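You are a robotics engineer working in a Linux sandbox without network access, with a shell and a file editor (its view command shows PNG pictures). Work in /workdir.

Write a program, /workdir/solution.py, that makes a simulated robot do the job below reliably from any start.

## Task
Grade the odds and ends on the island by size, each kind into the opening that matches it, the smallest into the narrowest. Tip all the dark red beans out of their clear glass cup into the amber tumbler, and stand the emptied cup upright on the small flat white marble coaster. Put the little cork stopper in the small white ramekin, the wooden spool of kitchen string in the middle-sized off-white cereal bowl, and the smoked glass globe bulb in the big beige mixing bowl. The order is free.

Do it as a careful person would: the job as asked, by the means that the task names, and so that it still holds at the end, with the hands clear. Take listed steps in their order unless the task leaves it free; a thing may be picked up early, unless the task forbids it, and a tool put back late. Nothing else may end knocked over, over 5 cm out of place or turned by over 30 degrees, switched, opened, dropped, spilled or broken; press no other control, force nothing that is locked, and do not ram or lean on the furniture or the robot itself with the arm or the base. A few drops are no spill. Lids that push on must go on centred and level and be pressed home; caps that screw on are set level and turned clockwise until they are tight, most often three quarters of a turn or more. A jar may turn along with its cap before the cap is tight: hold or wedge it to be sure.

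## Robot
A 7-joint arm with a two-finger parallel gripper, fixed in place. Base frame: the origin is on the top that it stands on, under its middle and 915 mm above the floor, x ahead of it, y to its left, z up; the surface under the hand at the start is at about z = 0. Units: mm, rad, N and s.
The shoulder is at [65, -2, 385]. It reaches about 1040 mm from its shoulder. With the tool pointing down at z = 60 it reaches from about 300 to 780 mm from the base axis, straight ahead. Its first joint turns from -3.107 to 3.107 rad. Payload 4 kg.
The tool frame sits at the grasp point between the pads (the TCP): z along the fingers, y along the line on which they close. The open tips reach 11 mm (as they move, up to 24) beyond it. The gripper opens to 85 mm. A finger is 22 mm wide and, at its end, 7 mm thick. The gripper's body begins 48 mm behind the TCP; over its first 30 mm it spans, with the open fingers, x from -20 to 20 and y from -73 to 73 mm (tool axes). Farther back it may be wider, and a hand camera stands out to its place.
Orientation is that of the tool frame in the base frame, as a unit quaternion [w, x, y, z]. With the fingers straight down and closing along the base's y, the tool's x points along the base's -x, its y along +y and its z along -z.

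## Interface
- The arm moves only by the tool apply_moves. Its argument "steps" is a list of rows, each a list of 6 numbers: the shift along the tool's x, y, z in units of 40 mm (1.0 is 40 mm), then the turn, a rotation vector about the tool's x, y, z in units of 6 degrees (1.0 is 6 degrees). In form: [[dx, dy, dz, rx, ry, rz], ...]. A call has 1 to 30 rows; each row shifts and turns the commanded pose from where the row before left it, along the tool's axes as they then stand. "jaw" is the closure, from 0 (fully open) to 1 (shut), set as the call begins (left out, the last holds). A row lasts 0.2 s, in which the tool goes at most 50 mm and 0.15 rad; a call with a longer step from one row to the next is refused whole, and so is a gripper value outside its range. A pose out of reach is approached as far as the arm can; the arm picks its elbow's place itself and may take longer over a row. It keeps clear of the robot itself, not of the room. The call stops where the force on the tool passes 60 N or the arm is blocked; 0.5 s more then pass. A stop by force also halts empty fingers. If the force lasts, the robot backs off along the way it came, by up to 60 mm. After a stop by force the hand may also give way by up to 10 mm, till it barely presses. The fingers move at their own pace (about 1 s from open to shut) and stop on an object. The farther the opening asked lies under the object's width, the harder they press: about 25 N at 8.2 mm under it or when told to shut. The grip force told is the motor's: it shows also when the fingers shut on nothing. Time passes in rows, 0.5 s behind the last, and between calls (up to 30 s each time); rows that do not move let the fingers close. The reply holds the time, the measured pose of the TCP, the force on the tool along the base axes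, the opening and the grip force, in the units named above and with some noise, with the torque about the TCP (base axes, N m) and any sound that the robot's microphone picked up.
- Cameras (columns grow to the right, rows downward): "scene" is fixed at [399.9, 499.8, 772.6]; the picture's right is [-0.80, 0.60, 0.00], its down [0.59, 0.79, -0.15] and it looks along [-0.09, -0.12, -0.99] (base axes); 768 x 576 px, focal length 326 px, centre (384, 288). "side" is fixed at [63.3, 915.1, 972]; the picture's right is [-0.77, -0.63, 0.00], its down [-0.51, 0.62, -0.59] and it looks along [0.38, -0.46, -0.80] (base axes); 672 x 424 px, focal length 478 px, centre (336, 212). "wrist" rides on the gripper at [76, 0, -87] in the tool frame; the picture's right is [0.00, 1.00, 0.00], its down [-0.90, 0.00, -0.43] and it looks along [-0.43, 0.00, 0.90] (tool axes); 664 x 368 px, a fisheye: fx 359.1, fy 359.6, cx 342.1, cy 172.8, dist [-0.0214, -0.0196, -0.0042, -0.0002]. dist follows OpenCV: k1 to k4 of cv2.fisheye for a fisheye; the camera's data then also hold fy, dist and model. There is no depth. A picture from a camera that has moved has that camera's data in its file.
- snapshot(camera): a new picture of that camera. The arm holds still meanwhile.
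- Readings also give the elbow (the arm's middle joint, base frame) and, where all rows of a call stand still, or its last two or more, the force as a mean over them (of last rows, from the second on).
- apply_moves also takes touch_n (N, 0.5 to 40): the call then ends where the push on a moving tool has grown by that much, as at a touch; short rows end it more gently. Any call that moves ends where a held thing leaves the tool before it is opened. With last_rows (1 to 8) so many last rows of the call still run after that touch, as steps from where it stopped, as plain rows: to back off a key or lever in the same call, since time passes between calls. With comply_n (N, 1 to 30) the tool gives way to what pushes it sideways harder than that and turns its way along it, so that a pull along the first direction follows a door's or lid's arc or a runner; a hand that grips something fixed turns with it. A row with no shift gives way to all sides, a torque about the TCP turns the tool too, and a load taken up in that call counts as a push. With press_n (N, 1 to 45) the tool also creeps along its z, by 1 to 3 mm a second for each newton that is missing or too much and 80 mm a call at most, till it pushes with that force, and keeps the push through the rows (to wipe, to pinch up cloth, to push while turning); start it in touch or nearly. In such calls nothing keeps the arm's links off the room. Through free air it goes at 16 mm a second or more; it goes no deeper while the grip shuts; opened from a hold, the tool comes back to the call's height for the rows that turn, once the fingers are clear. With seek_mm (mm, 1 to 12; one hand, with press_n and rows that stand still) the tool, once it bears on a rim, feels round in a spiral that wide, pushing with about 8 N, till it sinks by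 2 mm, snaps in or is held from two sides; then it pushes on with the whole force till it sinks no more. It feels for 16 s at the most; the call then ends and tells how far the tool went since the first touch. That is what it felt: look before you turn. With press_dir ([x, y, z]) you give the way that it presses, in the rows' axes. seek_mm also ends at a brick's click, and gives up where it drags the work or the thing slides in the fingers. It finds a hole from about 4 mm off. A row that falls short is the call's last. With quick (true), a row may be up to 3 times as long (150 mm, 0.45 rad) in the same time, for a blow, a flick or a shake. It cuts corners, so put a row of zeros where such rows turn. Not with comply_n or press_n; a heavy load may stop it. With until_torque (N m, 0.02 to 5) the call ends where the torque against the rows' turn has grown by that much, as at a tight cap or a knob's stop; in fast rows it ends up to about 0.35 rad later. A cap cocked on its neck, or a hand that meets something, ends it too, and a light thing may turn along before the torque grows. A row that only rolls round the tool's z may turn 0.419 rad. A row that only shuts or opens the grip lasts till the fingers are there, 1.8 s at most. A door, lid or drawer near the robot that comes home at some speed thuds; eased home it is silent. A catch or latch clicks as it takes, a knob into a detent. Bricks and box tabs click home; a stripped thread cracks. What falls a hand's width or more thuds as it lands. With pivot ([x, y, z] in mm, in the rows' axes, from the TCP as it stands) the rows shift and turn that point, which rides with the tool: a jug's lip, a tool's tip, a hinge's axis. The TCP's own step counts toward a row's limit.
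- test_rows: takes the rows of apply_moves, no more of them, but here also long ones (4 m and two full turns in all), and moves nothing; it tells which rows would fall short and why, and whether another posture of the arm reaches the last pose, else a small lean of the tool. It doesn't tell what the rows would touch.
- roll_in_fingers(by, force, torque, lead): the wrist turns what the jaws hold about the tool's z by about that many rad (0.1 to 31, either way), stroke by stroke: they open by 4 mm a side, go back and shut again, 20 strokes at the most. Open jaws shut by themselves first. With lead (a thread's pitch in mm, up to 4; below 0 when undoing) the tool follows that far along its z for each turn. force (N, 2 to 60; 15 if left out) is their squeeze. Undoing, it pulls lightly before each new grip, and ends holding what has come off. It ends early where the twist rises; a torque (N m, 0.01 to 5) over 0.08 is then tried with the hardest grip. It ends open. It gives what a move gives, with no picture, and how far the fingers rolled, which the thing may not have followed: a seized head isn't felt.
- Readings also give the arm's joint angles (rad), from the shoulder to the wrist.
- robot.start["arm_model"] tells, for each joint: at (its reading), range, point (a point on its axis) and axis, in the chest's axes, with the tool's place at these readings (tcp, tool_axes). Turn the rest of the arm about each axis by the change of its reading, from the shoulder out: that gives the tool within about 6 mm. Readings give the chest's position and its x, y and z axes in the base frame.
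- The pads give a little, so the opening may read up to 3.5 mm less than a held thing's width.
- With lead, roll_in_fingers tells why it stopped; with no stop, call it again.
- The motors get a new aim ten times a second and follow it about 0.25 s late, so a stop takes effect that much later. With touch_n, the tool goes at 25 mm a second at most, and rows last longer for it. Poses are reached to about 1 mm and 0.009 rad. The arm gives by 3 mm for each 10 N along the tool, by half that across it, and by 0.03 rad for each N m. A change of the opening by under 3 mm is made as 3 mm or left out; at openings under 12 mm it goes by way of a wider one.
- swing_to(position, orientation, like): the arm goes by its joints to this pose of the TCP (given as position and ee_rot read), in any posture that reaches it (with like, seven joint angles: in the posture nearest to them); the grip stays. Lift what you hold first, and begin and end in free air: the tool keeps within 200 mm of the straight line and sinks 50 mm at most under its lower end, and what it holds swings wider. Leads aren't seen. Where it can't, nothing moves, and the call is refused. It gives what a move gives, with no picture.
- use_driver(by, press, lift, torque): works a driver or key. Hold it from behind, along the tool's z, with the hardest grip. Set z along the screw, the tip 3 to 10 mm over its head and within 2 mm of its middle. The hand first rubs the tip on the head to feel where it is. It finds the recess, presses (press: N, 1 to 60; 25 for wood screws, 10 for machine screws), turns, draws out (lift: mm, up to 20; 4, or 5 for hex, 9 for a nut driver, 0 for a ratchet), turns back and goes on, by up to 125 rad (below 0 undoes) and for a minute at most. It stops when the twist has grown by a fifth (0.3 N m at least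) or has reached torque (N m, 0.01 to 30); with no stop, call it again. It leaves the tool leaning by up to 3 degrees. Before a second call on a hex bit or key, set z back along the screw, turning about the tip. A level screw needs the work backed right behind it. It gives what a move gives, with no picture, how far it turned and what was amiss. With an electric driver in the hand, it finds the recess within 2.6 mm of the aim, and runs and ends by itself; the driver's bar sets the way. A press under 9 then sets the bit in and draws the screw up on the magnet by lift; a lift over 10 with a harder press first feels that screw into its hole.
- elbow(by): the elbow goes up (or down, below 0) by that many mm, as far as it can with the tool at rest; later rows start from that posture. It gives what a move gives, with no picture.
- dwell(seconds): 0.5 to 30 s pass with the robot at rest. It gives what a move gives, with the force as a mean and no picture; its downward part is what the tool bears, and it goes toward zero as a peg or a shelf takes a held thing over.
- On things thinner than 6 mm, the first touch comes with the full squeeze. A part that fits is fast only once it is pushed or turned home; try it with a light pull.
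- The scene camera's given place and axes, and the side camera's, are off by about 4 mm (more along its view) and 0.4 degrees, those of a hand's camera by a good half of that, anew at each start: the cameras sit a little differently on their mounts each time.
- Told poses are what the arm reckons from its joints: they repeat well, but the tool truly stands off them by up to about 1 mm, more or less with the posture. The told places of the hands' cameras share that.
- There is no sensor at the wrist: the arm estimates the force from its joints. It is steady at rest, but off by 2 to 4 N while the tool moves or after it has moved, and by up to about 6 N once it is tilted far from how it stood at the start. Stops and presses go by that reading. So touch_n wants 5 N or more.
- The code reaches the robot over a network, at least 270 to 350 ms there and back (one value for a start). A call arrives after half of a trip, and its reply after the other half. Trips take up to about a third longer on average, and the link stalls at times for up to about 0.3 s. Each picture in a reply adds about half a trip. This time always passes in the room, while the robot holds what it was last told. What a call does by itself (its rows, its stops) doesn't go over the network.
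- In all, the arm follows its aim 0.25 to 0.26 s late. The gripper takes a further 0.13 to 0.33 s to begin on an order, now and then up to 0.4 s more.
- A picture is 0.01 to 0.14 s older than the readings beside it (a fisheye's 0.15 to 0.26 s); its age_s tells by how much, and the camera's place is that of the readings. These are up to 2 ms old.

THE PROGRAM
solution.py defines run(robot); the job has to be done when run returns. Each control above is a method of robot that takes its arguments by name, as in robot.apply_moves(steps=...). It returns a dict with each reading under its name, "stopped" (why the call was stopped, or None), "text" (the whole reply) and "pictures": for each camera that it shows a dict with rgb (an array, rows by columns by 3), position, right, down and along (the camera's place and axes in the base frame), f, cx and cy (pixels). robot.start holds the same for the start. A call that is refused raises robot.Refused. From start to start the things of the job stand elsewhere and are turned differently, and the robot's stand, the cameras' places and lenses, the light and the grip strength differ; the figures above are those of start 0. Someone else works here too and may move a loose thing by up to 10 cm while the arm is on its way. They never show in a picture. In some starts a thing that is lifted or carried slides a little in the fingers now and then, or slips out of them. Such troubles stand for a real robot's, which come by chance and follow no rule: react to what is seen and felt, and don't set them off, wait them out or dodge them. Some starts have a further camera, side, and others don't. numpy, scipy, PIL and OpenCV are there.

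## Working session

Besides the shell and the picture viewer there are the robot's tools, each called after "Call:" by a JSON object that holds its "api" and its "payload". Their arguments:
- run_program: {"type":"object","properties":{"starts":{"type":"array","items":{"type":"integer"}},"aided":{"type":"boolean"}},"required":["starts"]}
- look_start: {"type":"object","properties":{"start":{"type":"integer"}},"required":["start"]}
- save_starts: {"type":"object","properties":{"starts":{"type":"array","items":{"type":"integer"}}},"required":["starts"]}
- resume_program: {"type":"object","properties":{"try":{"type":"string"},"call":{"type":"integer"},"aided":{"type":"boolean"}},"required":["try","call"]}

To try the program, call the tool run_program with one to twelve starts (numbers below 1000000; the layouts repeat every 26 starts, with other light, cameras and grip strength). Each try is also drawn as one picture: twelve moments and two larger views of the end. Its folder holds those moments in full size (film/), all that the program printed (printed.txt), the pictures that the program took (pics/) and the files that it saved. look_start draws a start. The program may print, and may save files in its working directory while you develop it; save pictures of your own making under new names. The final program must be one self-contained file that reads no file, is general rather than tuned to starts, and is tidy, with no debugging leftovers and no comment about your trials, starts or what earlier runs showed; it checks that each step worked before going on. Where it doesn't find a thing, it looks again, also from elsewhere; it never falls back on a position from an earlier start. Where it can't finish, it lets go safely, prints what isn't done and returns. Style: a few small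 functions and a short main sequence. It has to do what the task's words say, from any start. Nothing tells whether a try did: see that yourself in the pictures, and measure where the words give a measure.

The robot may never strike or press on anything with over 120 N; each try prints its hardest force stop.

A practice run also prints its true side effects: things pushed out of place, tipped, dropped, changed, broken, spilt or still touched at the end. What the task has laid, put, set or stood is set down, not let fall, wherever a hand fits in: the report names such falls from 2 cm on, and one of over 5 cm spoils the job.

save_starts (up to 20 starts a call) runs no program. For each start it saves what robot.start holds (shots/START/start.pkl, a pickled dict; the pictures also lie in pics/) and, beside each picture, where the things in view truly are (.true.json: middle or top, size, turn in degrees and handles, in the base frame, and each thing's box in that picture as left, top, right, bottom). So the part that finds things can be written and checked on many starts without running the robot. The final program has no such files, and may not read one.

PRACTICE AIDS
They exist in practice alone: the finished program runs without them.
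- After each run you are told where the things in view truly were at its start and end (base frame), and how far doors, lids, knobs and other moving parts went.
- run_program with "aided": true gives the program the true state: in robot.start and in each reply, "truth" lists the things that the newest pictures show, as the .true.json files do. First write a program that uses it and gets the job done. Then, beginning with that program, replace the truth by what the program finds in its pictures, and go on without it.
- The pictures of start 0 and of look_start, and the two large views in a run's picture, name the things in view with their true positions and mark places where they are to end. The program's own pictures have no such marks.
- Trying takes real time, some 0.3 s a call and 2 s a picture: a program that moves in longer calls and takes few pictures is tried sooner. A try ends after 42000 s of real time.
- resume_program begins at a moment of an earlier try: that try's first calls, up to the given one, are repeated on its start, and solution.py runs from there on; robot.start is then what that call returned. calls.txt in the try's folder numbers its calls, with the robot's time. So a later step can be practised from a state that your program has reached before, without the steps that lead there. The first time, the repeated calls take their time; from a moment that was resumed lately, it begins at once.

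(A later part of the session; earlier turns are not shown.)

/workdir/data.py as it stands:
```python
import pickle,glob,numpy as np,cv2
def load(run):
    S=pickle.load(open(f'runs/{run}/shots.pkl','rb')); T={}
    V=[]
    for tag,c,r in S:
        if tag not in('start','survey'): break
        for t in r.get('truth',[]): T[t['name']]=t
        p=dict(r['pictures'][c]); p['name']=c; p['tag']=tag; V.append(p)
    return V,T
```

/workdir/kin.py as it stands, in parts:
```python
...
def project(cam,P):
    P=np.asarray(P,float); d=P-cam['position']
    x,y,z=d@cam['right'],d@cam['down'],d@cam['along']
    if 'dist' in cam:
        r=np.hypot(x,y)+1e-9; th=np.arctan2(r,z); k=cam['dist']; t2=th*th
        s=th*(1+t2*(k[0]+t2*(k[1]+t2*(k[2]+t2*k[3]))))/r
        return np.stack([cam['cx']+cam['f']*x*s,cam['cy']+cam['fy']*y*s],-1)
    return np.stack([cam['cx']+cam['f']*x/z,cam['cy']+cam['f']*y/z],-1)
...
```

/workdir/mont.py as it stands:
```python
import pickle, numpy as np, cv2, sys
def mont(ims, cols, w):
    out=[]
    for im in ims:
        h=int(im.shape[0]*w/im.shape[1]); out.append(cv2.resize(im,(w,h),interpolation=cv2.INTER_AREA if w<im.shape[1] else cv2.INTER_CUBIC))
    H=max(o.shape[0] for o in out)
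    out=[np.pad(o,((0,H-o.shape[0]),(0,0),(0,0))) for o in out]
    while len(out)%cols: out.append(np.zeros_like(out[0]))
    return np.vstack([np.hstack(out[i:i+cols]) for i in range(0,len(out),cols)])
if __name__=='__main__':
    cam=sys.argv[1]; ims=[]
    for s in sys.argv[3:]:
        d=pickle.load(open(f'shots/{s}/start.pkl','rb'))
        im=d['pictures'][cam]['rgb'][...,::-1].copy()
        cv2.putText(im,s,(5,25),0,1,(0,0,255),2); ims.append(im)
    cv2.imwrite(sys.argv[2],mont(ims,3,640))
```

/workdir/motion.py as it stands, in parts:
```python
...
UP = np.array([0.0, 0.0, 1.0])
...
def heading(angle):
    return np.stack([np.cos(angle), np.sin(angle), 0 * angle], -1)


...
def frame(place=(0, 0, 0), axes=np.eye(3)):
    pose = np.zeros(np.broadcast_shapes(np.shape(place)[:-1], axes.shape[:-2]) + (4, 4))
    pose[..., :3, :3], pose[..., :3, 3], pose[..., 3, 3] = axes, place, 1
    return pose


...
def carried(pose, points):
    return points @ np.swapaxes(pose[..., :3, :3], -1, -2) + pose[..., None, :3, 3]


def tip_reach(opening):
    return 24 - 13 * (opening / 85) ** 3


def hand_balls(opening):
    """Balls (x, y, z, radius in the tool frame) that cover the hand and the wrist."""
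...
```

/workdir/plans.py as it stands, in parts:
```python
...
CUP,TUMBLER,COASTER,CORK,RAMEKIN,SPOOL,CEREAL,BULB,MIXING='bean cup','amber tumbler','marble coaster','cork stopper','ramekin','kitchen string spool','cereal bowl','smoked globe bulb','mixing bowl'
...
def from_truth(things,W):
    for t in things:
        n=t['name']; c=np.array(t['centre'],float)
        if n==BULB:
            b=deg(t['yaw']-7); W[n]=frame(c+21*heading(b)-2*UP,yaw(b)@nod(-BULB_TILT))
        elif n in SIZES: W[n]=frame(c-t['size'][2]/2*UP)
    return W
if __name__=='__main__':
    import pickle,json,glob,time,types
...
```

View /workdir/v/a.png

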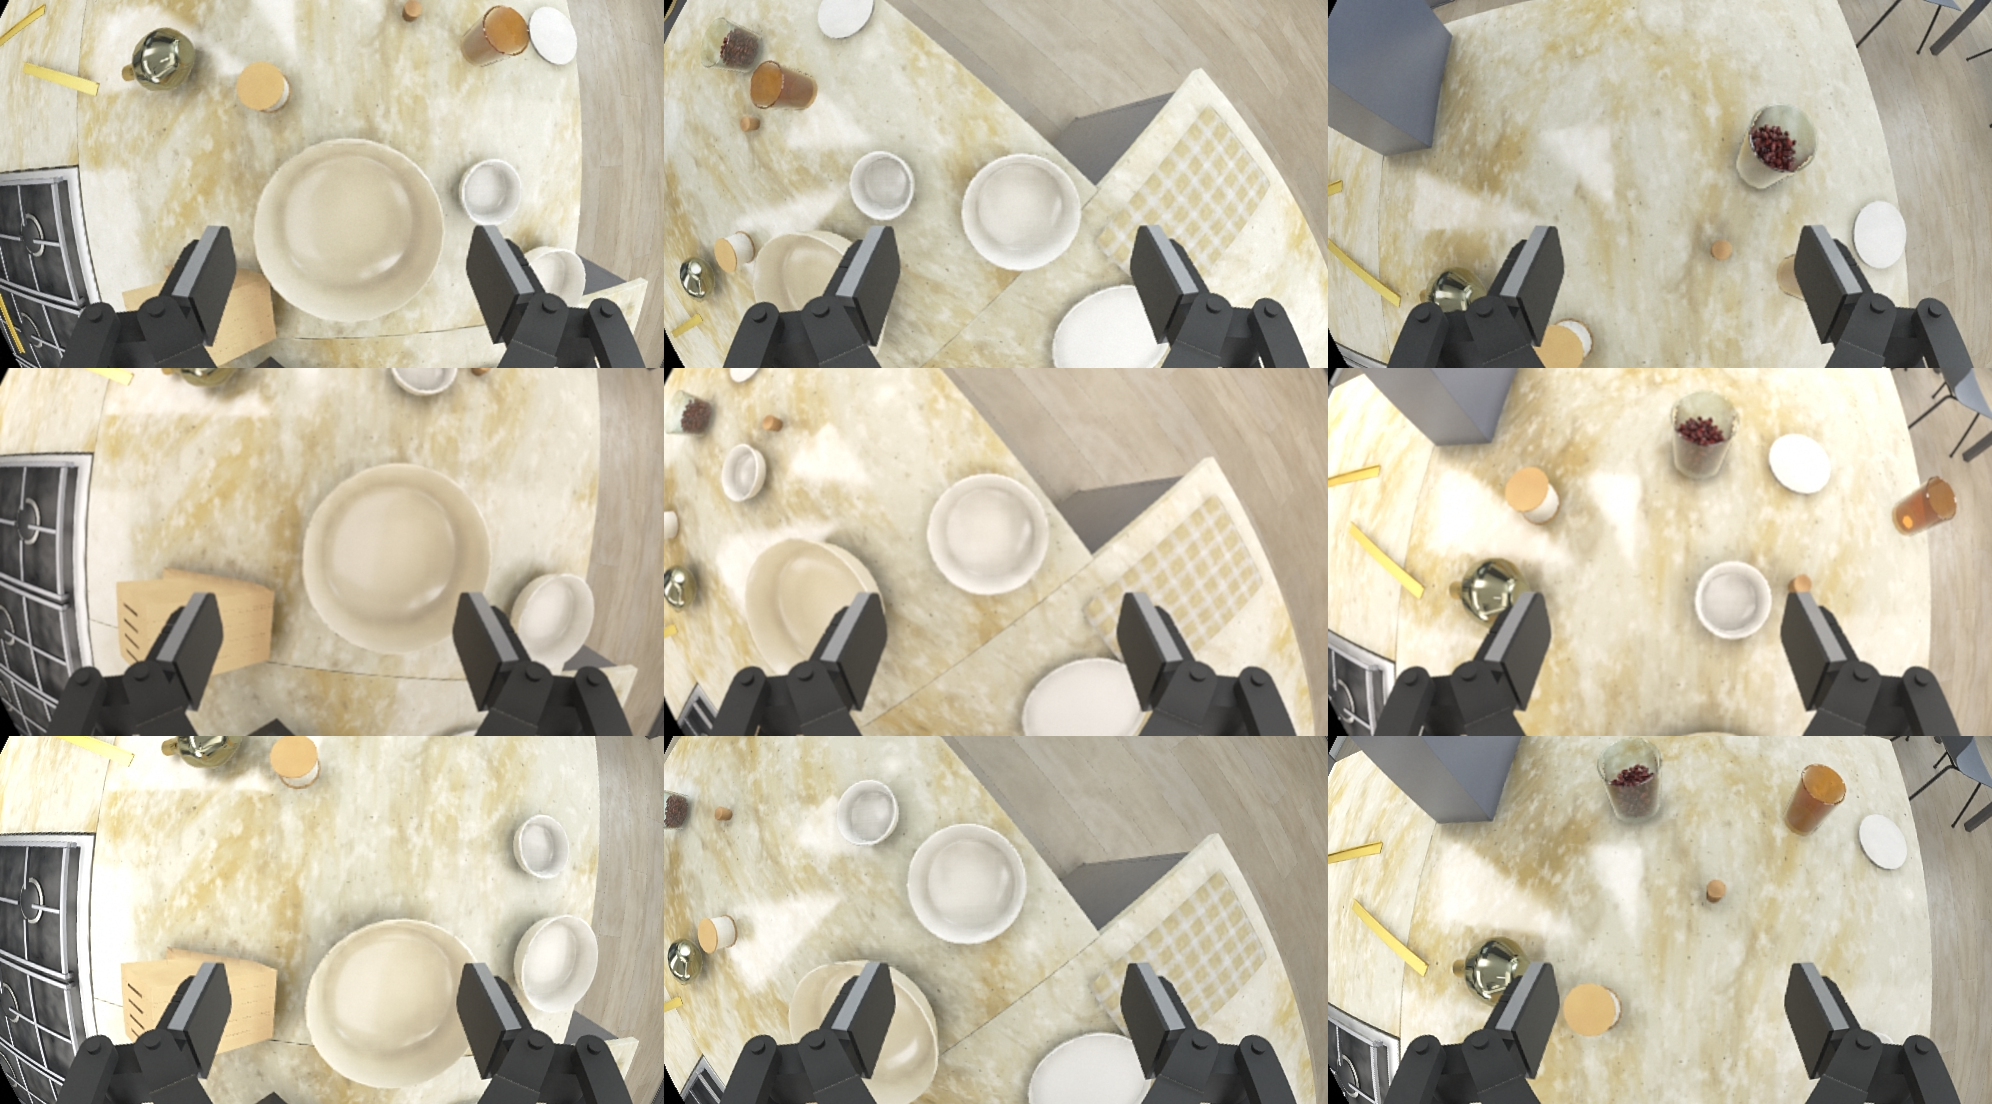

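Call:
{"api": "run_program", "payload": {"starts": [52,53,55,58,59,60,61,62,63,65], "aided": true}}

```text
start 52: the program ran to its end; ended at 28 s after 18 calls; force stops 0; side effects: none; picture: runs/011_start52/film.png
truly, at the start (base frame, mm): bean cup middle [564.0, 460.0, 50.0], turned 105.0 degrees; amber tumbler middle [653.0, 524.0, 50.0], turned 32.0 degrees; marble coaster middle [736.0, 665.0, 4.0], turned 172.0 degrees; cork stopper middle [692.0, 386.0, 17.0], turned 163.0 degrees; ramekin middle [642.0, 240.0, 20.0], turned -39.0 degrees; kitchen string spool middle [521.0, 313.0, 30.0], turned 18.0 degrees; cereal bowl middle [483.0, 61.0, 30.0], turned 140.0 degrees; smoked globe bulb middle [261.0, 648.0, 44.0], turned -32.0 degrees; mixing bowl middle [326.0, 230.0, 45.0], turned -117.0 degrees; slotted wooden block middle [70.0, 352.0, 85.0], turned -42.0 degrees
truly, at the end (base frame, mm): bean cup middle [564.0, 460.0, 50.0], turned 105.0 degrees; amber tumbler middle [653.0, 524.0, 50.0], turned 32.0 degrees; marble coaster middle [736.0, 665.0, 4.0], turned 172.0 degrees; cork stopper middle [692.0, 386.0, 17.0], turned 163.0 degrees; ramekin middle [642.0, 240.0, 20.0], turned -39.0 degrees; kitchen string spool middle [521.0, 313.0, 30.0], turned 18.0 degrees; cereal bowl middle [483.0, 61.0, 30.0], turned 140.0 degrees; smoked globe bulb middle [261.0, 648.0, 44.0], turned -32.0 degrees; mixing bowl middle [326.0, 230.0, 45.0], turned -117.0 degrees

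start 53: the program ran to its end; ended at 28 s after 18 calls; force stops 0; side effects: none; picture: runs/011_start53/film.png
truly, at the start (base frame, mm): bean cup middle [769.0, 582.0, 50.0], turned 96.0 degrees; amber tumbler middle [770.0, 396.0, 50.0], turned 23.0 degrees; marble coaster middle [592.0, 457.0, 4.0], turned 174.0 degrees; cork stopper middle [704.0, 182.0, 17.0], turned -29.0 degrees; ramekin middle [641.0, 83.0, 20.0], turned -154.0 degrees; kitchen string spool middle [542.0, 652.0, 30.0], turned -137.0 degrees; cereal bowl middle [492.0, -51.0, 30.0], turned 160.0 degrees; smoked globe bulb middle [395.0, 580.0, 44.0], turned -41.0 degrees; mixing bowl middle [385.0, 233.0, 45.0], turned -51.0 degrees; slotted wooden block middle [163.0, 315.0, 85.0], turned -51.0 degrees
truly, at the end (base frame, mm): bean cup middle [769.0, 582.0, 50.0], turned 96.0 degrees; amber tumbler middle [770.0, 396.0, 50.0], turned 23.0 degrees; marble coaster middle [592.0, 457.0, 4.0], turned 174.0 degrees; cork stopper middle [704.0, 182.0, 17.0], turned -29.0 degrees; ramekin middle [641.0, 83.0, 20.0], turned -154.0 degrees; kitchen string spool middle [542.0, 652.0, 30.0], turned -137.0 degrees; cereal bowl middle [492.0, -51.0, 30.0], turned 160.0 degrees; smoked globe bulb middle [395.0, 580.0, 44.0], turned -41.0 degrees; mixing bowl middle [385.0, 233.0, 45.0], turned -51.0 degrees; slotted wooden block middle [163.0, 315.0, 85.0], turned -51.0 degrees; gold trim strip middle [257.0, 800.0, 6.0], turned -71.0 degrees

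start 55: the program ran to its end; ended at 28 s after 18 calls; force stops 0; side effects: none; picture: runs/011_start55/film.png
truly, at the start (base frame, mm): bean cup middle [604.0, 269.0, 50.0], turned -120.0 degrees; amber tumbler middle [672.0, 173.0, 50.0], turned 11.0 degrees; marble coaster middle [627.0, 553.0, 4.0], turned -14.0 degrees; cork stopper middle [438.0, 566.0, 17.0], turned 156.0 degrees; ramekin middle [585.0, 101.0, 20.0], turned 145.0 degrees; kitchen string spool middle [502.0, 622.0, 30.0], turned -24.0 degrees; cereal bowl middle [416.0, -40.0, 30.0], turned -70.0 degrees; smoked globe bulb middle [276.0, 604.0, 44.0], turned -36.0 degrees; mixing bowl middle [294.0, 257.0, 45.0], turned -46.0 degrees
truly, at the end (base frame, mm): bean cup middle [604.0, 269.0, 50.0], turned -120.0 degrees; amber tumbler middle [672.0, 173.0, 50.0], turned 11.0 degrees; marble coaster middle [627.0, 553.0, 4.0], turned -14.0 degrees; cork stopper middle [438.0, 566.0, 17.0], turned 156.0 degrees; ramekin middle [585.0, 101.0, 20.0], turned 145.0 degrees; kitchen string spool middle [502.0, 622.0, 30.0], turned -24.0 degrees; cereal bowl middle [416.0, -40.0, 30.0], turned -70.0 degrees; smoked globe bulb middle [276.0, 604.0, 44.0], turned -36.0 degrees; mixing bowl middle [294.0, 257.0, 45.0], turned -46.0 degrees

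start 58: the program ran to its end; ended at 28 s after 18 calls; force stops 0; side effects: none; picture: runs/011_start58/film.png
truly, at the start (base frame, mm): bean cup middle [928.0, -113.0, 50.0], turned -176.0 degrees; amber tumbler middle [459.0, -487.0, 50.0], turned 73.0 degrees; marble coaster middle [717.0, -422.0, 4.0], turned -159.0 degrees; cork stopper middle [654.0, -287.0, 17.0], turned -103.0 degrees; ramekin middle [535.0, -362.0, 20.0], turned -160.0 degrees; kitchen string spool middle [759.0, 29.0, 30.0], turned -113.0 degrees; cereal bowl middle [284.0, -469.0, 30.0], turned 119.0 degrees; smoked globe bulb middle [589.0, 122.0, 44.0], turned -77.0 degrees; mixing bowl middle [288.0, -185.0, 45.0], turned 178.0 degrees
truly, at the end (base frame, mm): bean cup middle [928.0, -113.0, 50.0], turned -176.0 degrees; amber tumbler middle [459.0, -487.0, 50.0], turned 73.0 degrees; marble coaster middle [717.0, -422.0, 4.0], turned -159.0 degrees; cork stopper middle [654.0, -287.0, 17.0], turned -103.0 degrees; ramekin middle [535.0, -362.0, 20.0], turned -160.0 degrees; kitchen string spool middle [759.0, 29.0, 30.0], turned -113.0 degrees; cereal bowl middle [284.0, -469.0, 30.0], turned 119.0 degrees; smoked globe bulb middle [589.0, 122.0, 44.0], turned -77.0 degrees; mixing bowl middle [288.0, -185.0, 45.0], turned 178.0 degrees

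start 59: the program ran to its end; ended at 27 s after 18 calls; force stops 0; side effects: none; picture: runs/011_start59/film.png
truly, at the start (base frame, mm): bean cup middle [885.0, -100.0, 50.0], turned -180.0 degrees; amber tumbler middle [582.0, -336.0, 50.0], turned 84.0 degrees; marble coaster middle [793.0, -265.0, 4.0], turned 106.0 degrees; cork stopper middle [653.0, -209.0, 17.0], turned -79.0 degrees; ramekin middle [556.0, -465.0, 20.0], turned 140.0 degrees; kitchen string spool middle [820.0, 59.0, 30.0], turned 5.0 degrees; cereal bowl middle [381.0, -427.0, 30.0], turned 161.0 degrees; smoked globe bulb middle [630.0, 133.0, 44.0], turned -76.0 degrees; mixing bowl middle [337.0, -190.0, 45.0], turned -92.0 degrees; slotted wooden block middle [287.0, 53.0, 85.0], turned -86.0 degrees
truly, at the end (base frame, mm): bean cup middle [885.0, -100.0, 50.0], turned -180.0 degrees; amber tumbler middle [582.0, -336.0, 50.0], turned 84.0 degrees; marble coaster middle [793.0, -265.0, 4.0], turned 106.0 degrees; cork stopper middle [653.0, -209.0, 17.0], turned -79.0 degrees; ramekin middle [556.0, -465.0, 20.0], turned 140.0 degrees; kitchen string spool middle [820.0, 59.0, 30.0], turned 5.0 degrees; cereal bowl middle [381.0, -427.0, 30.0], turned 161.0 degrees; smoked globe bulb middle [630.0, 133.0, 44.0], turned -76.0 degrees; mixing bowl middle [337.0, -190.0, 45.0], turned -92.0 degrees

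start 60: the program ran to its end; ended at 28 s after 18 calls; force stops 0; side effects: none; picture: runs/011_start60/film.png
truly, at the start (base frame, mm): bean cup middle [831.0, 56.0, 50.0], turned -125.0 degrees; amber tumbler middle [534.0, -172.0, 50.0], turned 145.0 degrees; marble coaster middle [863.0, -296.0, 4.0], turned 111.0 degrees; cork stopper middle [740.0, -303.0, 17.0], turned 129.0 degrees; ramekin middle [607.0, -441.0, 20.0], turned 4.0 degrees; kitchen string spool middle [524.0, 7.0, 30.0], turned -85.0 degrees; cereal bowl middle [440.0, -414.0, 30.0], turned -60.0 degrees; smoked globe bulb middle [580.0, 152.0, 44.0], turned -79.0 degrees; mixing bowl middle [309.0, -181.0, 45.0], turned -169.0 degrees
truly, at the end (base frame, mm): bean cup middle [831.0, 56.0, 50.0], turned -125.0 degrees; amber tumbler middle [534.0, -172.0, 50.0], turned 145.0 degrees; marble coaster middle [863.0, -296.0, 4.0], turned 111.0 degrees; cork stopper middle [740.0, -303.0, 17.0], turned 129.0 degrees; ramekin middle [607.0, -441.0, 20.0], turned 4.0 degrees; kitchen string spool middle [524.0, 7.0, 30.0], turned -85.0 degrees; cereal bowl middle [440.0, -414.0, 30.0], turned -60.0 degrees; smoked globe bulb middle [580.0, 152.0, 44.0], turned -79.0 degrees; mixing bowl middle [309.0, -181.0, 45.0], turned -169.0 degrees

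start 61: the program ran to its end; ended at 27 s after 18 calls; force stops 0; side effects: none; picture: runs/011_start61/film.png
truly, at the start (base frame, mm): bean cup middle [424.0, 700.0, 50.0], turned 20.0 degrees; amber tumbler middle [727.0, 373.0, 50.0], turned -76.0 degrees; marble coaster middle [784.0, 622.0, 4.0], turned -141.0 degrees; cork stopper middle [526.0, 597.0, 17.0], turned 40.0 degrees; ramekin middle [566.0, 427.0, 20.0], turned 38.0 degrees; kitchen string spool middle [173.0, 482.0, 30.0], turned 180.0 degrees; cereal bowl middle [562.0, 190.0, 30.0], turned 44.0 degrees; smoked globe bulb middle [222.0, 689.0, 44.0], turned -30.0 degrees; mixing bowl middle [277.0, 346.0, 45.0], turned -40.0 degrees
truly, at the end (base frame, mm): bean cup middle [424.0, 700.0, 50.0], turned 20.0 degrees; amber tumbler middle [727.0, 373.0, 50.0], turned -76.0 degrees; marble coaster middle [784.0, 622.0, 4.0], turned -141.0 degrees; cork stopper middle [526.0, 597.0, 17.0], turned 40.0 degrees; ramekin middle [566.0, 427.0, 20.0], turned 38.0 degrees; kitchen string spool middle [173.0, 482.0, 30.0], turned 180.0 degrees; cereal bowl middle [562.0, 190.0, 30.0], turned 44.0 degrees; smoked globe bulb middle [222.0, 689.0, 44.0], turned -30.0 degrees; mixing bowl middle [277.0, 346.0, 45.0], turned -40.0 degrees; slotted wooden block middle [43.0, 385.0, 85.0], turned -40.0 degrees; gold trim strip middle [45.0, 879.0, 6.0], turned -60.0 degrees

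start 62: the program ran to its end; ended at 29 s after 18 calls; force stops 0; side effects: none; picture: runs/011_start62/film.png
truly, at the start (base frame, mm): bean cup middle [586.0, 463.0, 50.0], turned -7.0 degrees; amber tumbler middle [775.0, 96.0, 50.0], turned 109.0 degrees; marble coaster middle [799.0, 369.0, 4.0], turned 32.0 degrees; cork stopper middle [580.0, 162.0, 17.0], turned -135.0 degrees; ramekin middle [627.0, 31.0, 20.0], turned -22.0 degrees; kitchen string spool middle [611.0, 296.0, 30.0], turned 4.0 degrees; cereal bowl middle [533.0, -97.0, 30.0], turned -56.0 degrees; smoked globe bulb middle [394.0, 540.0, 44.0], turned -39.0 degrees; mixing bowl middle [396.0, 192.0, 45.0], turned -49.0 degrees
truly, at the end (base frame, mm): bean cup middle [586.0, 463.0, 50.0], turned -7.0 degrees; amber tumbler middle [775.0, 96.0, 50.0], turned 109.0 degrees; marble coaster middle [799.0, 369.0, 4.0], turned 32.0 degrees; cork stopper middle [580.0, 162.0, 17.0], turned -135.0 degrees; ramekin middle [627.0, 31.0, 20.0], turned -22.0 degrees; kitchen string spool middle [611.0, 296.0, 30.0], turned 4.0 degrees; cereal bowl middle [533.0, -97.0, 30.0], turned -56.0 degrees; smoked globe bulb middle [394.0, 540.0, 44.0], turned -39.0 degrees; mixing bowl middle [396.0, 192.0, 45.0], turned -49.0 degrees

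start 63: the program ran to its end; ended at 28 s after 18 calls; force stops 0; side effects: none; picture: runs/011_start63/film.png
truly, at the start (base frame, mm): bean cup middle [660.0, 111.0, 50.0], turned 95.0 degrees; amber tumbler middle [630.0, -168.0, 50.0], turned 79.0 degrees; marble coaster middle [863.0, -251.0, 4.0], turned -70.0 degrees; cork stopper middle [523.0, -101.0, 17.0], turned 8.0 degrees; ramekin middle [496.0, -326.0, 20.0], turned 50.0 degrees; kitchen string spool middle [686.0, -55.0, 30.0], turned -160.0 degrees; cereal bowl middle [317.0, -324.0, 30.0], turned -174.0 degrees; smoked globe bulb middle [585.0, 237.0, 44.0], turned -76.0 degrees; mixing bowl middle [377.0, -41.0, 45.0], turned -86.0 degrees; slotted wooden block middle [242.0, 155.0, 85.0], turned -86.0 degrees
truly, at the end (base frame, mm): bean cup middle [660.0, 111.0, 50.0], turned 95.0 degrees; amber tumbler middle [630.0, -168.0, 50.0], turned 79.0 degrees; marble coaster middle [863.0, -251.0, 4.0], turned -70.0 degrees; cork stopper middle [523.0, -101.0, 17.0], turned 8.0 degrees; ramekin middle [496.0, -326.0, 20.0], turned 50.0 degrees; kitchen string spool middle [686.0, -55.0, 30.0], turned -160.0 degrees; cereal bowl middle [317.0, -324.0, 30.0], turned -174.0 degrees; smoked globe bulb middle [585.0, 237.0, 44.0], turned -76.0 degrees; mixing bowl middle [377.0, -41.0, 45.0], turned -86.0 degrees

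start 65: the program ran to its end; ended at 29 s after 18 calls; force stops 0; side effects: none; picture: runs/011_start65/film.png
truly, at the start (base frame, mm): bean cup middle [522.0, 633.0, 50.0], turned -137.0 degrees; amber tumbler middle [733.0, 228.0, 50.0], turned -49.0 degrees; marble coaster middle [603.0, 500.0, 4.0], turned -86.0 degrees; cork stopper middle [618.0, 244.0, 17.0], turned -126.0 degrees; ramekin middle [612.0, 100.0, 20.0], turned 125.0 degrees; kitchen string spool middle [501.0, 422.0, 30.0], turned 93.0 degrees; cereal bowl middle [492.0, 24.0, 30.0], turned 41.0 degrees; smoked globe bulb middle [340.0, 594.0, 44.0], turned -37.0 degrees; mixing bowl middle [354.0, 164.0, 45.0], turned 40.0 degrees
truly, at the end (base frame, mm): bean cup middle [522.0, 633.0, 50.0], turned -137.0 degrees; amber tumbler middle [733.0, 228.0, 50.0], turned -49.0 degrees; marble coaster middle [603.0, 500.0, 4.0], turned -86.0 degrees; cork stopper middle [618.0, 244.0, 17.0], turned -126.0 degrees; ramekin middle [612.0, 100.0, 20.0], turned 125.0 degrees; kitchen string spool middle [501.0, 422.0, 30.0], turned 93.0 degrees; cereal bowl middle [492.0, 24.0, 30.0], turned 41.0 degrees; smoked globe bulb middle [340.0, 594.0, 44.0], turned -37.0 degrees; mixing bowl middle [354.0, 164.0, 45.0], turned 40.0 degrees
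```

```bash
cd /workdir; cat > t1.py <<'E'
from data import *; from kin import project; from mont import mont
import sys
ims=[]
for s in (41,44,48,59):
    V,T=load(glob.glob(f'runs/01[01]_start{s}')[0][5:]); W=[v for v in V if v['name']=='wrist']
    for v in (W[2],W[7],[v for v in V if v['name']=='scene'][0]):
        l=np.log(cv2.GaussianBlur(v['rgb'].astype(np.float32),(0,0),1)+10); m=np.median(l.reshape(-1,3),0); l-=m
        u=l[...,0]-l[...,1]; y=l[...,1]-l[...,2]
        red=u-0.3*y
        im=np.clip(128+red*700,0,255).astype(np.uint8); ims.append(cv2.applyColorMap(im,cv2.COLORMAP_TURBO)[:368*im.shape[1]//664+100])
        print(s,v['name'],np.exp(m).round(),end=' ')
    print()
cv2.imwrite('v/a.png',mont(ims,3,560))
E
python3 t1.py
```

```text
41 wrist [217. 208. 180.] 41 wrist [204. 197. 170.] 41 scene [195. 184. 156.] 
44 wrist [216. 201. 171.] 44 wrist [239. 224. 191.] 44 scene [183. 183. 167.] 
48 wrist [234. 222. 188.] 48 wrist [218. 209. 179.] 48 scene [176. 170. 146.] 
59 wrist [230. 214. 180.] 59 wrist [254. 236. 200.] 59 scene [183. 176. 159.] 
```

View /workdir/v/a.png

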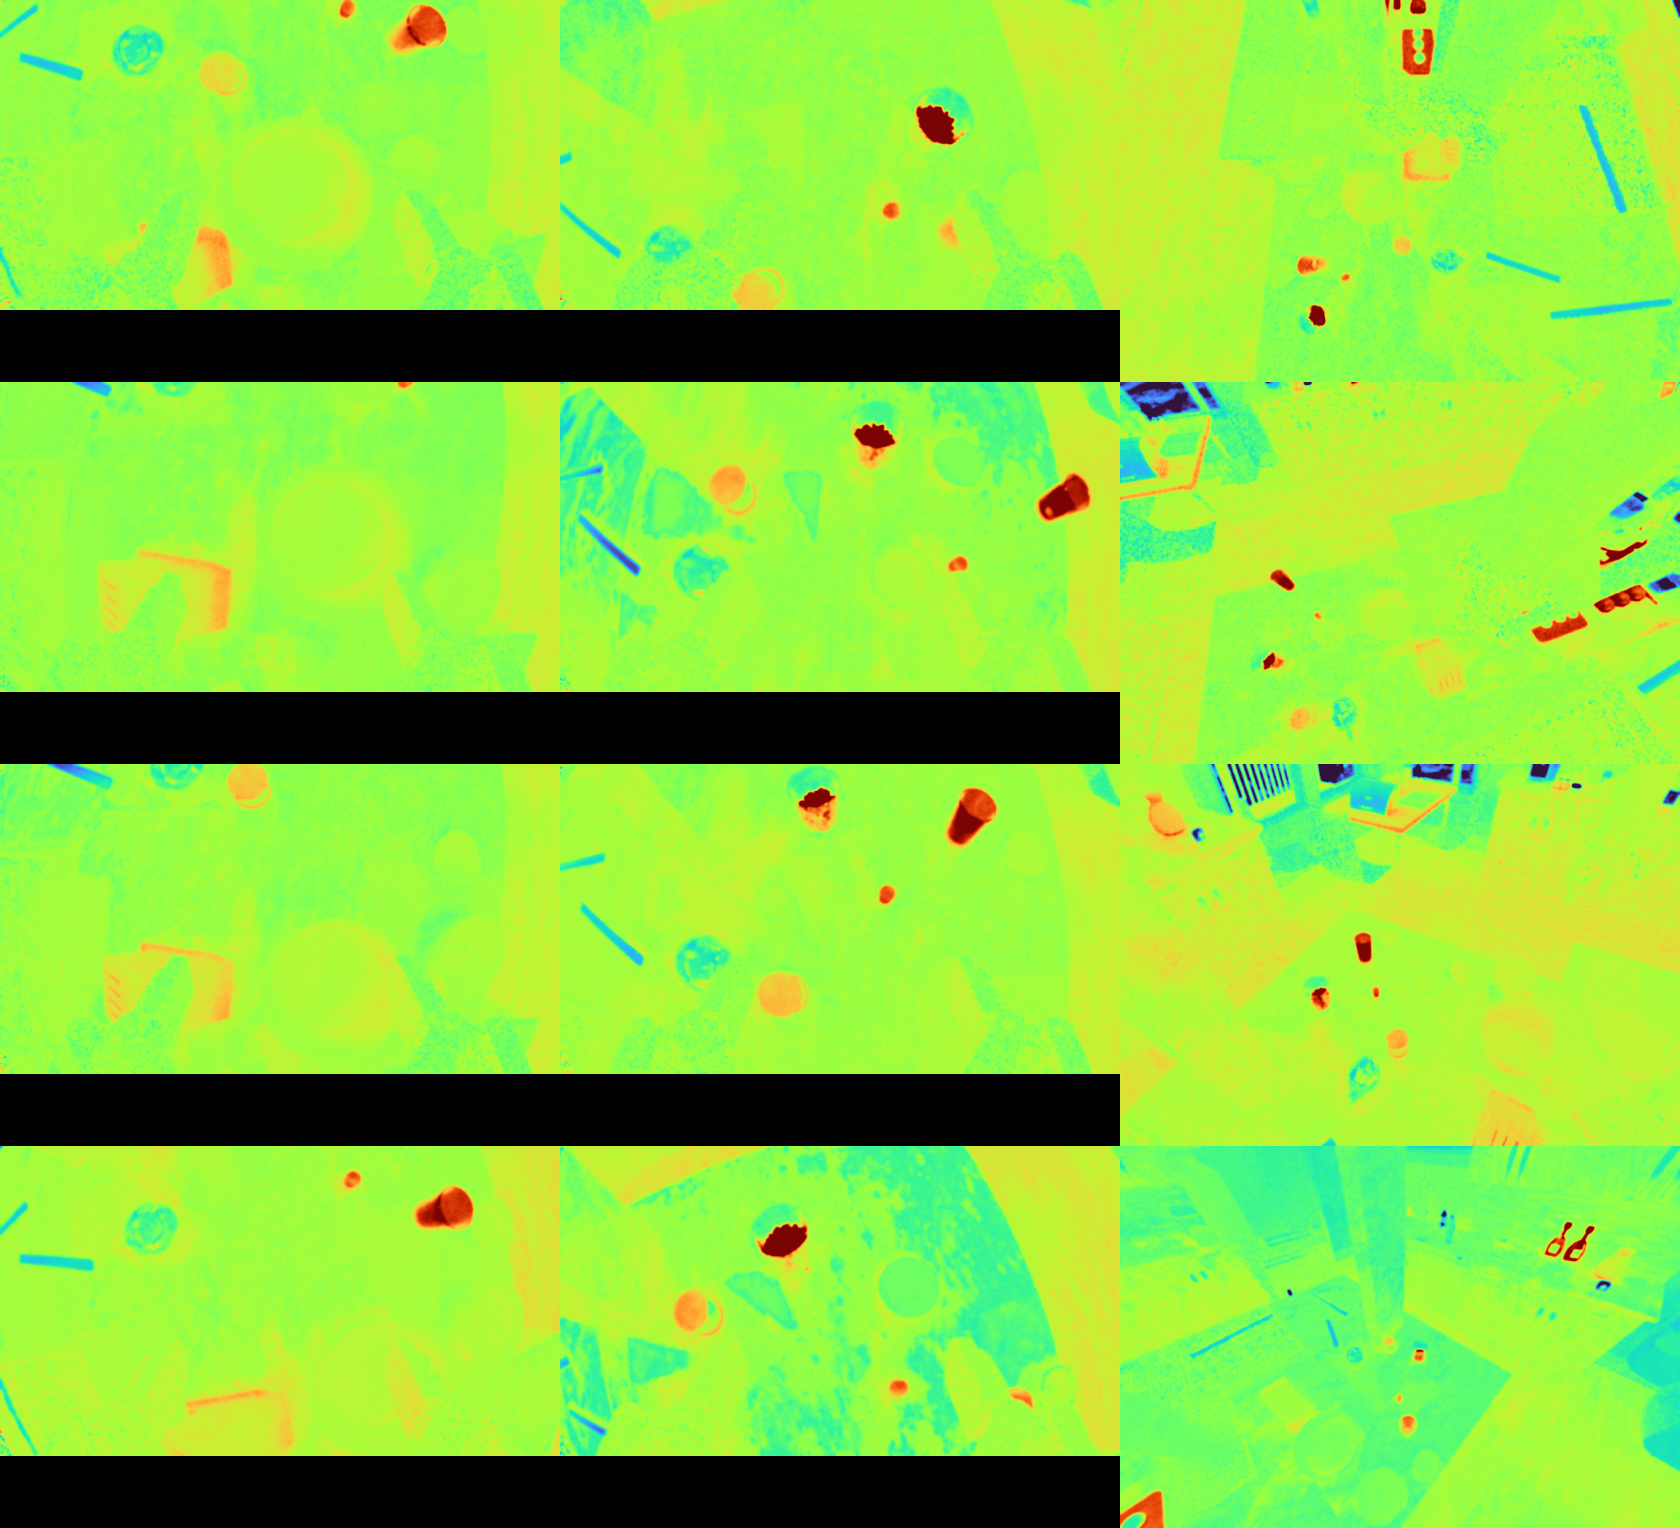

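```bash
cd /workdir; cat > t1.py <<'E'
from data import *; from kin import project; from plans import *
import sys,collections
R=collections.defaultdict(list)
for run in sorted(glob.glob('runs/01[01]_*')):
    V,T=load(run[5:]); W=from_truth(T.values(),{})
    for v in V:
        if v['name']!='wrist': continue
        l=np.log(cv2.GaussianBlur(v['rgb'].astype(np.float32),(0,0),1)+10)
        f=np.dstack([l.mean(2),l[...,1]-l[...,2],l[...,0]-1.3*l[...,1]+.3*l[...,2]]); f-=np.median(f[:230].reshape(-1,3),0)
        for n,(i,r,h) in SIZES.items():
            if n not in W: continue
            c=W[n][:3,3].copy(); c[2]={CUP:45,BULB:42,TUMBLER:70}.get(n,h)
            if 'block' in n: r=40;c[2]=120
            P=c+r*np.array([k*heading(a) for a in np.arange(12)*np.pi/6 for k in (.3,.65)])
            uv=project(v,P).round().astype(int)
            if (uv<0).any() or (uv[:,0]>663).any() or (uv[:,1]>(225 if 'block' not in n else 367)).any(): continue
            R[n].append(np.median(f[uv[:,1],uv[:,0]],0))
        R['all'].append(np.percentile(f[:230].reshape(-1,3),5,axis=0));R['all+'].append(np.percentile(f[:230].reshape(-1,3),95,axis=0))
np.set_printoptions(precision=2,suppress=True)
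for n,a in R.items(): print(f'{n:22}',len(a),*np.percentile(a,(2,20,50,80,98),axis=0).T)
from mont import mont
S=pickle.load(open('runs/008_start24/shots.pkl','rb')); ims=[]
for tag,c,r in S:
    if tag in('smoked globe bulb hover','kitchen string spool shut','cork stopper hover','cork stopper lift','cork stopper pre','bean cup lift'):
        p=r['pictures'][c]; im=p['rgb'][...,::-1].copy(); w,x,y,z=r['arm']['ee_rot']; pose=frame(r['arm']['position'],Rotation.from_quat([x,y,z,w]).as_matrix())
        o=r['arm']['opening']; tip=tip_reach(o)
        for s in (1,-1):
            for x,y,z in [(x,o/2+d,tip-k) for x in(11,-11) for d in (0,7) for k in (0,37)]+[(x,o*.45+d,-k) for x in(19,) for d in (5,25,45) for k in (25,40,55)]:
                cv2.circle(im,tuple(project(p,carried(pose,np.array([[x,s*y,z]],float)))[0].round().astype(int).tolist()),3,(0,0,255) if x!=19 else (0,255,0),-1)
        ims.append(im)
cv2.imwrite('v/a.png',mont(ims,3,600))
E
python3 t1.py
```

```text
amber tumbler          79 [-0.7  -0.59 -0.46 -0.35 -0.26] [0.21 0.24 0.31 0.38 0.43] [0.06 0.1  0.14 0.19 0.31]
cork stopper           100 [-0.3  -0.25 -0.21 -0.17 -0.07] [0.14 0.18 0.2  0.21 0.22] [0.07 0.09 0.1  0.11 0.12]
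ramekin                76 [-0.06 -0.04 -0.    0.04  0.09] [-0.07 -0.07 -0.06 -0.05 -0.05] [-0.    0.    0.    0.01  0.01]
kitchen string spool   84 [-0.2  -0.15 -0.11 -0.08 -0.03] [0.22 0.24 0.25 0.26 0.27] [0.04 0.05 0.06 0.07 0.08]
smoked globe bulb      62 [-0.51 -0.45 -0.41 -0.38 -0.32] [0.04 0.06 0.07 0.07 0.1 ] [-0.04 -0.04 -0.04 -0.03 -0.03]
all                    198 [-0.87 -0.6  -0.45 -0.36 -0.25] [-0.16 -0.11 -0.09 -0.07 -0.06] [-0.04 -0.02 -0.01 -0.01 -0.01]
all+                   198 [0.11 0.14 0.17 0.21 0.26] [0.04 0.11 0.13 0.16 0.19] [0.01 0.02 0.02 0.03 0.04]
marble coaster         98 [0.11 0.15 0.2  0.26 0.33] [-0.11 -0.09 -0.09 -0.08 -0.07] [-0.04 -0.01 -0.    0.    0.02]
bean cup               86 [-1.17 -0.96 -0.73 -0.66 -0.55] [-0.08 -0.05  0.    0.02  0.05] [0.09 0.11 0.13 0.37 0.46]
cereal bowl            35 [-0.01  0.03  0.06  0.09  0.17] [-0.06 -0.06 -0.05 -0.05 -0.04] [0.   0.   0.   0.01 0.01]
mixing bowl            7 [-0.08 -0.06 -0.02 -0.01  0.03] [0.02 0.02 0.02 0.03 0.03] [0.   0.01 0.01 0.01 0.01]
slotted wooden block   38 [-1.22 -1.07 -0.05 -0.01  0.03] [-0.11 -0.1   0.13  0.15  0.16] [-0.01 -0.    0.01  0.03  0.04]
```

View /workdir/v/a.png

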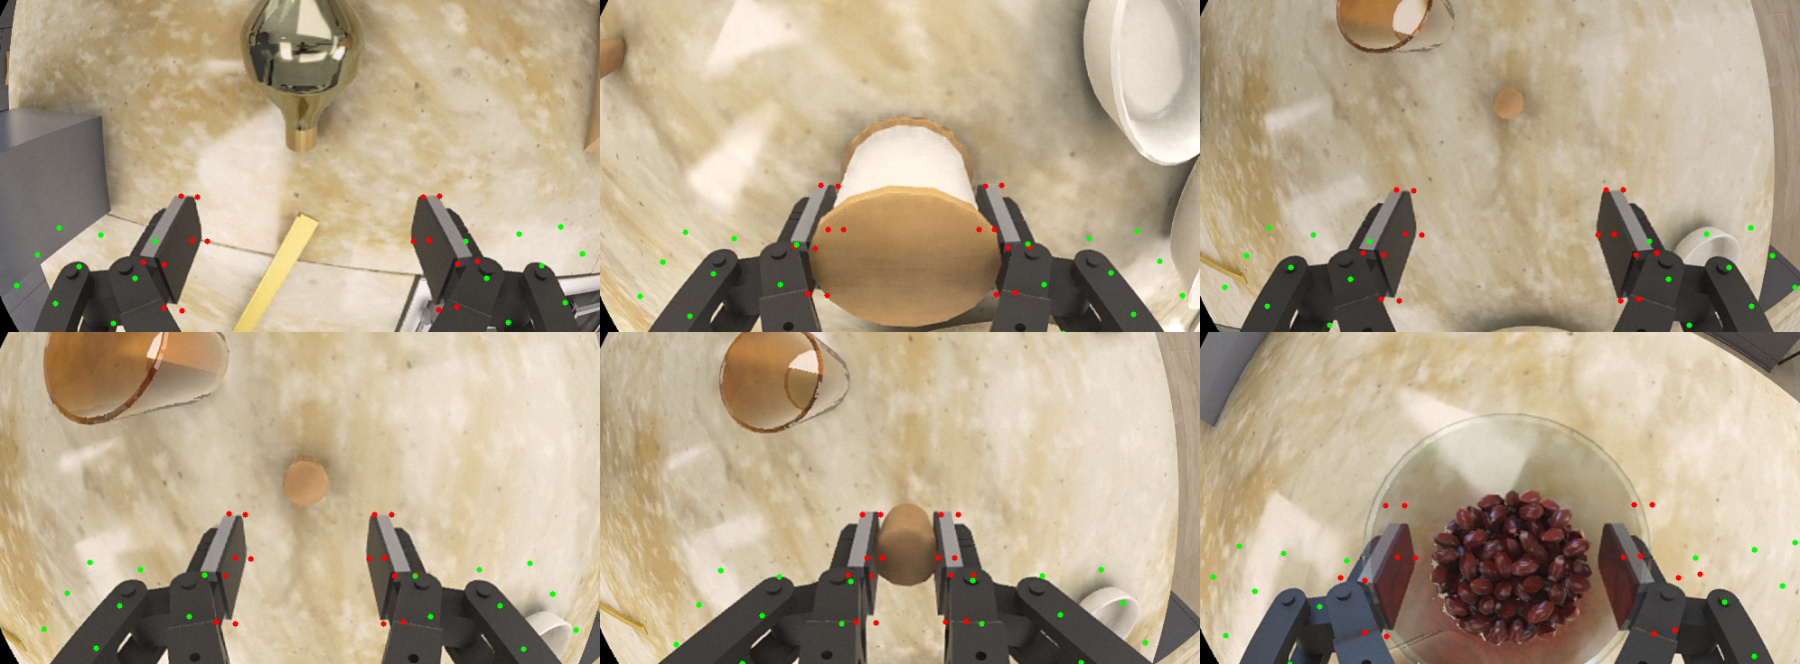

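```bash
cd /workdir; cat > sight.py <<'E'
from collections import namedtuple
from motion import *
from plans import CUP,TUMBLER,COASTER,CORK,RAMEKIN,SPOOL,CEREAL,BULB,MIXING

Kind = namedtuple("Kind", "radius height foot level light yellow red")
KINDS = {
    CUP:     Kind(38.5, 100, 35, 40, (-9, -0.4), (-0.3, 0.2), (0.06, 9)),
    TUMBLER: Kind(30.5, 100, 26, 100, (-0.9, -0.1), (0.14, 0.9), (0.04, 0.5)),
    BULB:    Kind(45, 42, 0, 42, (-9, -0.2), (-0.05, 0.3), (-0.15, -0.015)),
    SPOOL:   Kind(30, 60, 30, 60, (-0.35, 0.15), (0.14, 0.4), (0.025, 0.11)),
    CORK:    Kind(12, 34, 10, 34, (-0.5, 0.1), (0.08, 0.32), (0.055, 0.18)),
    MIXING:  Kind(109, 91, 0, 60, (-0.3, 0.25), (-0.03, 0.1), (-0.02, 0.035)),
    CEREAL:  Kind(71, 61, 0, 61, (-0.2, 0.4), (-0.2, -0.02), (-0.03, 0.03)),
    RAMEKIN: Kind(44, 41, 0, 41, (-0.25, 0.4), (-0.2, -0.025), (-0.03, 0.03)),
    COASTER: Kind(47, 8, 0, 8, (0.02, 0.6), (-0.25, -0.04), (-0.06, 0.04)),
}
SOFT = np.array([0.06, 0.02, 0.012], np.float32)


class View:
    """A picture as lightness, yellowness and redness against the marble, without what the hand hides."""

    def __init__(self, picture, hiding=()):
        self.camera = picture
        self.place = np.array(picture["position"])
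        self.axes = np.array([picture["right"], picture["down"], picture["along"]]).T
        self.on_hand = "dist" in picture
        clear = (cv2.GaussianBlur(picture["rgb"], (0, 0), 3).max(2) > 6).astype(np.uint8)
        for *centre, radius in hiding:
            depth = np.linalg.norm(centre - self.place)
            if (centre - self.place) @ self.axes[:, 2] > 0.3 * depth:
                size = picture["f"] * np.arcsin(min(radius / depth, 1))
                cv2.circle(clear, self.pixels(np.array(centre)).astype(int).tolist(), int(size), 0, -1)
        red, green, blue = np.log(cv2.GaussianBlur(picture["rgb"].astype(np.float32), (0, 0), 0.7) + 10).transpose(2, 0, 1)
        tones = np.dstack([(red + green + blue) / 3, green - blue, red - 1.3 * green + 0.3 * blue])
        self.layers = np.dstack([tones - np.median(tones[clear > 0], 0), cv2.erode(clear, np.ones((9, 9)))]).astype(np.float32)

    def pixels(self, points):
        camera = self.camera
        x, y, z = np.moveaxis(((points - self.place) @ self.axes).astype(np.float32), -1, 0)
        scale = 1 / np.maximum(z, 1)
        if self.on_hand:
            out = np.hypot(x, y) + 1e-6
            angle = np.minimum(np.arctan2(out, z), 1.3)
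            scale = angle * np.polyval([*camera["dist"][::-1], 1], angle * angle) / out
        return np.stack([camera["cx"] + camera["f"] * x * scale, camera["cy"] + camera.get("fy", camera["f"]) * y * scale], -1)

    def sample(self, points):
        """The tones at a grid of points, and whether they are in sight."""
        layers = cv2.remap(self.layers, self.pixels(points).astype(np.float32), None, cv2.INTER_LINEAR)
        return layers[..., :3], layers[..., 3]


def grid(centre, half, step):
    line = np.arange(-half, half + 1e-6, step)
    return np.stack([*np.meshgrid(centre[0] + line, centre[1] + line), np.zeros((len(line),) * 2)], -1)


def likeness(tones, *ranges):
    """How well tones lie within a range of lightness, yellowness and redness: 0 to 1."""
    low, high = np.float32(ranges).T
    return np.clip(0.5 + np.minimum(tones - low, high - tones) / (2 * SOFT), 0, 1).prod(-1)

GAIN=np.float32([1,1.5,2]); C0=0.012
def edges(tones, seen):
    """Edge directions as doubled angles, of length near 1 where there is a clear edge."""
    gx, gy = (cv2.Sobel(tones * GAIN, -1, *order, scale=1 / 8) for order in ((1, 0), (0, 1)))
    scale = cv2.erode(seen, np.ones((3, 3))) / ((gx * gx + gy * gy).sum(-1) + C0 ** 2)
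    return (gx * gx - gy * gy).sum(-1) * scale, (2 * gx * gy).sum(-1) * scale


def ring_match(view, places, step, radius, height, width):
    """How much of a level circle round each place shows as an edge, and how much of it is in sight."""
    x, y, _ = np.moveaxis(grid((0, 0), step * np.ceil((radius + 3 * width) / step), step), -1, 0)
    ring = np.exp(-0.5 * ((np.hypot(x, y) - radius) / width) ** 2)
    ring, doubled = ring / ring.sum(), 2 * np.arctan2(y, x)
    tones, seen = view.sample(places + height * UP)
    along, across = edges(tones, seen)
    spread = lambda layer, kernel: cv2.filter2D(layer, -1, kernel, borderType=cv2.BORDER_CONSTANT)
    return spread(along, ring * np.cos(doubled)) + spread(across, ring * np.sin(doubled)), spread(seen, ring)


def colour_match(view, places, step, kind):
    tones, seen = view.sample(places + kind.level * UP)
    x, y, _ = np.moveaxis(grid((0, 0), step * np.ceil(kind.radius / step), step), -1, 0)
    disc = (np.hypot(x, y) < 0.8 * kind.radius).astype(np.float32)
    like, seen = (cv2.filter2D(layer, -1, disc / disc.sum(), borderType=cv2.BORDER_CONSTANT) for layer in (likeness(tones, *kind[4:]) * seen, seen))
    return like, seen


def evidence(views, name, places, step):
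    kind = KINDS[name]
    acc=np.zeros((4,)+places.shape[:2],np.float32)
    for view in views:
        ring, sight = ring_match(view, places, step, kind.radius, kind.height, max(0.6*step,1.2))
        colour, seen = colour_match(view, places, step, kind)
        weight = 1
        if not view.on_hand:
            ring = cv2.dilate(ring, np.ones((5, 5))); weight=0.4
        acc+=weight*np.array([ring,sight,colour,seen])
    return acc[0]/(acc[1]+.5),acc[2]/(acc[3]+.3),acc[1]
E
cat > ev1.py <<'E'
from sight import *; from plans import from_truth
import pickle,glob,sys,time
def views(run,tags=('start','survey')):
    S=pickle.load(open(f'{run}/shots.pkl','rb')); T={}; V=[]
    for tag,c,r in S:
        if tag not in('start','survey'): break
        for t in r.get('truth',[]): T[t['name']]=t
        if tag in tags: V.append(mk(r,c))
    return V,from_truth(T.values(),{})
def pose_of(a):
    w,x,y,z=a['ee_rot']; return frame(a['position'],Rotation.from_quat([x,y,z,w]).as_matrix())
def mk(r,c,extra=None):
    B=hand_balls(r['arm']['opening']); B=B[(B[:,2]>-85)]; B[:,3]+=4
    if extra is not None: B=np.r_[B,extra]
    B[:,:3]=carried(pose_of(r['arm']),B[:,:3])
    return View(r['pictures'][c],B if c=='wrist' else ())
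if __name__=='__main__':
  for run in sorted(glob.glob('runs/01[01]_*'))[::int(sys.argv[1])]:
    V,W=views(run); t=time.time()
    b=np.mean([np.arctan2(W[n][1,3],W[n][0,3]-60) for n in KINDS]); step=2.5
    P=grid(np.array([60,0,0])+600*heading(b),640,step); print(run[-2:],end=' ')
    for n in KINDS:
        ring,col,s=evidence(V,n,P,step); sc=np.maximum(ring,0)*(0.15+col)
        d=np.linalg.norm(P[...,:2]-W[n][:2,3],axis=-1)
        i=np.argmax(np.where(d<15,sc,-1)); j=np.argmax(np.where(d>25,sc,-1))
        print(f'|{n[-6:]} {ring.flat[i]:.2f} {col.flat[i]:.2f} {d.flat[i]:.0f} x{sc.flat[i]/sc.flat[j]:.1f}'.replace('0.','.'),end='')
    print(round(time.time()-t))
E
python3 ev1.py 3
python3 - <<'E'
import sys; sys.path.insert(0,'/workdir')
from ev1 import *; from mont import mont
S=pickle.load(open('runs/008_start24/shots.pkl','rb')); ims=[]
for tag,c,r in S:
    if tag in('smoked globe bulb hover','cork stopper lift','cork stopper pre'):
        v=mk(r,c); im=v.camera['rgb'][...,::-1].copy(); im[v.layers[...,3]==0,2]=160; ims.append(im)
cv2.imwrite('v/a.png',mont(ims,3,450))
E
```

```text
40 |an cup .38 .80 1 x5.0|umbler .58 .84 3 x4.6|e bulb .45 .58 10 x1.8| spool .57 .85 3 x1.8|topper .46 .80 1 x2.2|g bowl .58 .89 1 x1.9|l bowl .64 .85 5 x1.5|amekin .69 .93 6 x1.7|oaster .63 .96 4 x1.717
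43 |an cup .51 .82 3 x3.6|umbler .65 .92 2 x9.9|e bulb .49 .61 1 x2.0| spool .84 .95 4 x5.2|topper .64 .91 2 x3.5|g bowl .66 .82 3 x2.3|l bowl .71 .87 1 x2.0|amekin .72 .96 1 x1.8|oaster .84 .97 2 x2.216
46 |an cup .46 .84 3 x5.2|umbler .66 .94 1 x1.8|e bulb .45 .61 4 x1.8| spool .78 .96 1 x6.1|topper .55 .88 1 x2.9|g bowl .60 .83 1 x2.0|l bowl .70 .83 1 x2.0|amekin .75 .93 4 x1.9|oaster .76 .92 5 x2.016
49 |an cup .61 .81 3 x7.9|umbler .59 .88 3 x8.2|e bulb .45 .60 7 x2.1| spool .72 .95 5 x5.7|topper .61 .86 2 x3.3|g bowl .60 .81 3 x2.1|l bowl .64 .80 2 x2.3|amekin .72 .94 1 x1.9|oaster .79 .96 3 x2.216
52 |an cup .49 .75 1 x3.5|umbler .68 .95 3 x12.5|e bulb .47 .62 5 x1.7| spool .78 .89 2 x6.6|topper .62 .85 1 x3.3|g bowl .64 .81 3 x2.3|l bowl .69 .79 1 x2.3|amekin .74 .89 2 x2.1|oaster .73 .92 4 x2.116
58 |an cup .40 .84 2 x3.6|umbler .66 .82 3 x4.3|e bulb .45 .60 3 x1.4| spool .76 .95 0 x6.6|topper .65 .90 3 x2.9|g bowl .63 .83 2 x2.3|l bowl .70 .76 4 x2.2|amekin .73 .87 4 x2.4|oaster .79 .96 2 x3.116
61 |an cup .51 .83 4 x4.5|umbler .67 .89 5 x5.5|e bulb .41 .54 7 x1.6| spool .72 .87 2 x7.0|topper .63 .93 4 x1.8|g bowl .60 .81 3 x2.2|l bowl .73 .73 4 x2.4|amekin .66 .80 2 x1.9|oaster .77 .86 4 x2.416
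65 |an cup .43 .81 1 x5.1|umbler .61 .85 3 x11.7|e bulb .50 .61 4 x2.1| spool .66 .87 3 x3.3|topper .44 .75 2 x2.4|g bowl .55 .80 2 x2.0|l bowl .58 .76 2 x1.9|amekin .65 .88 5 x1.8|oaster .65 .88 2 x2.016
```

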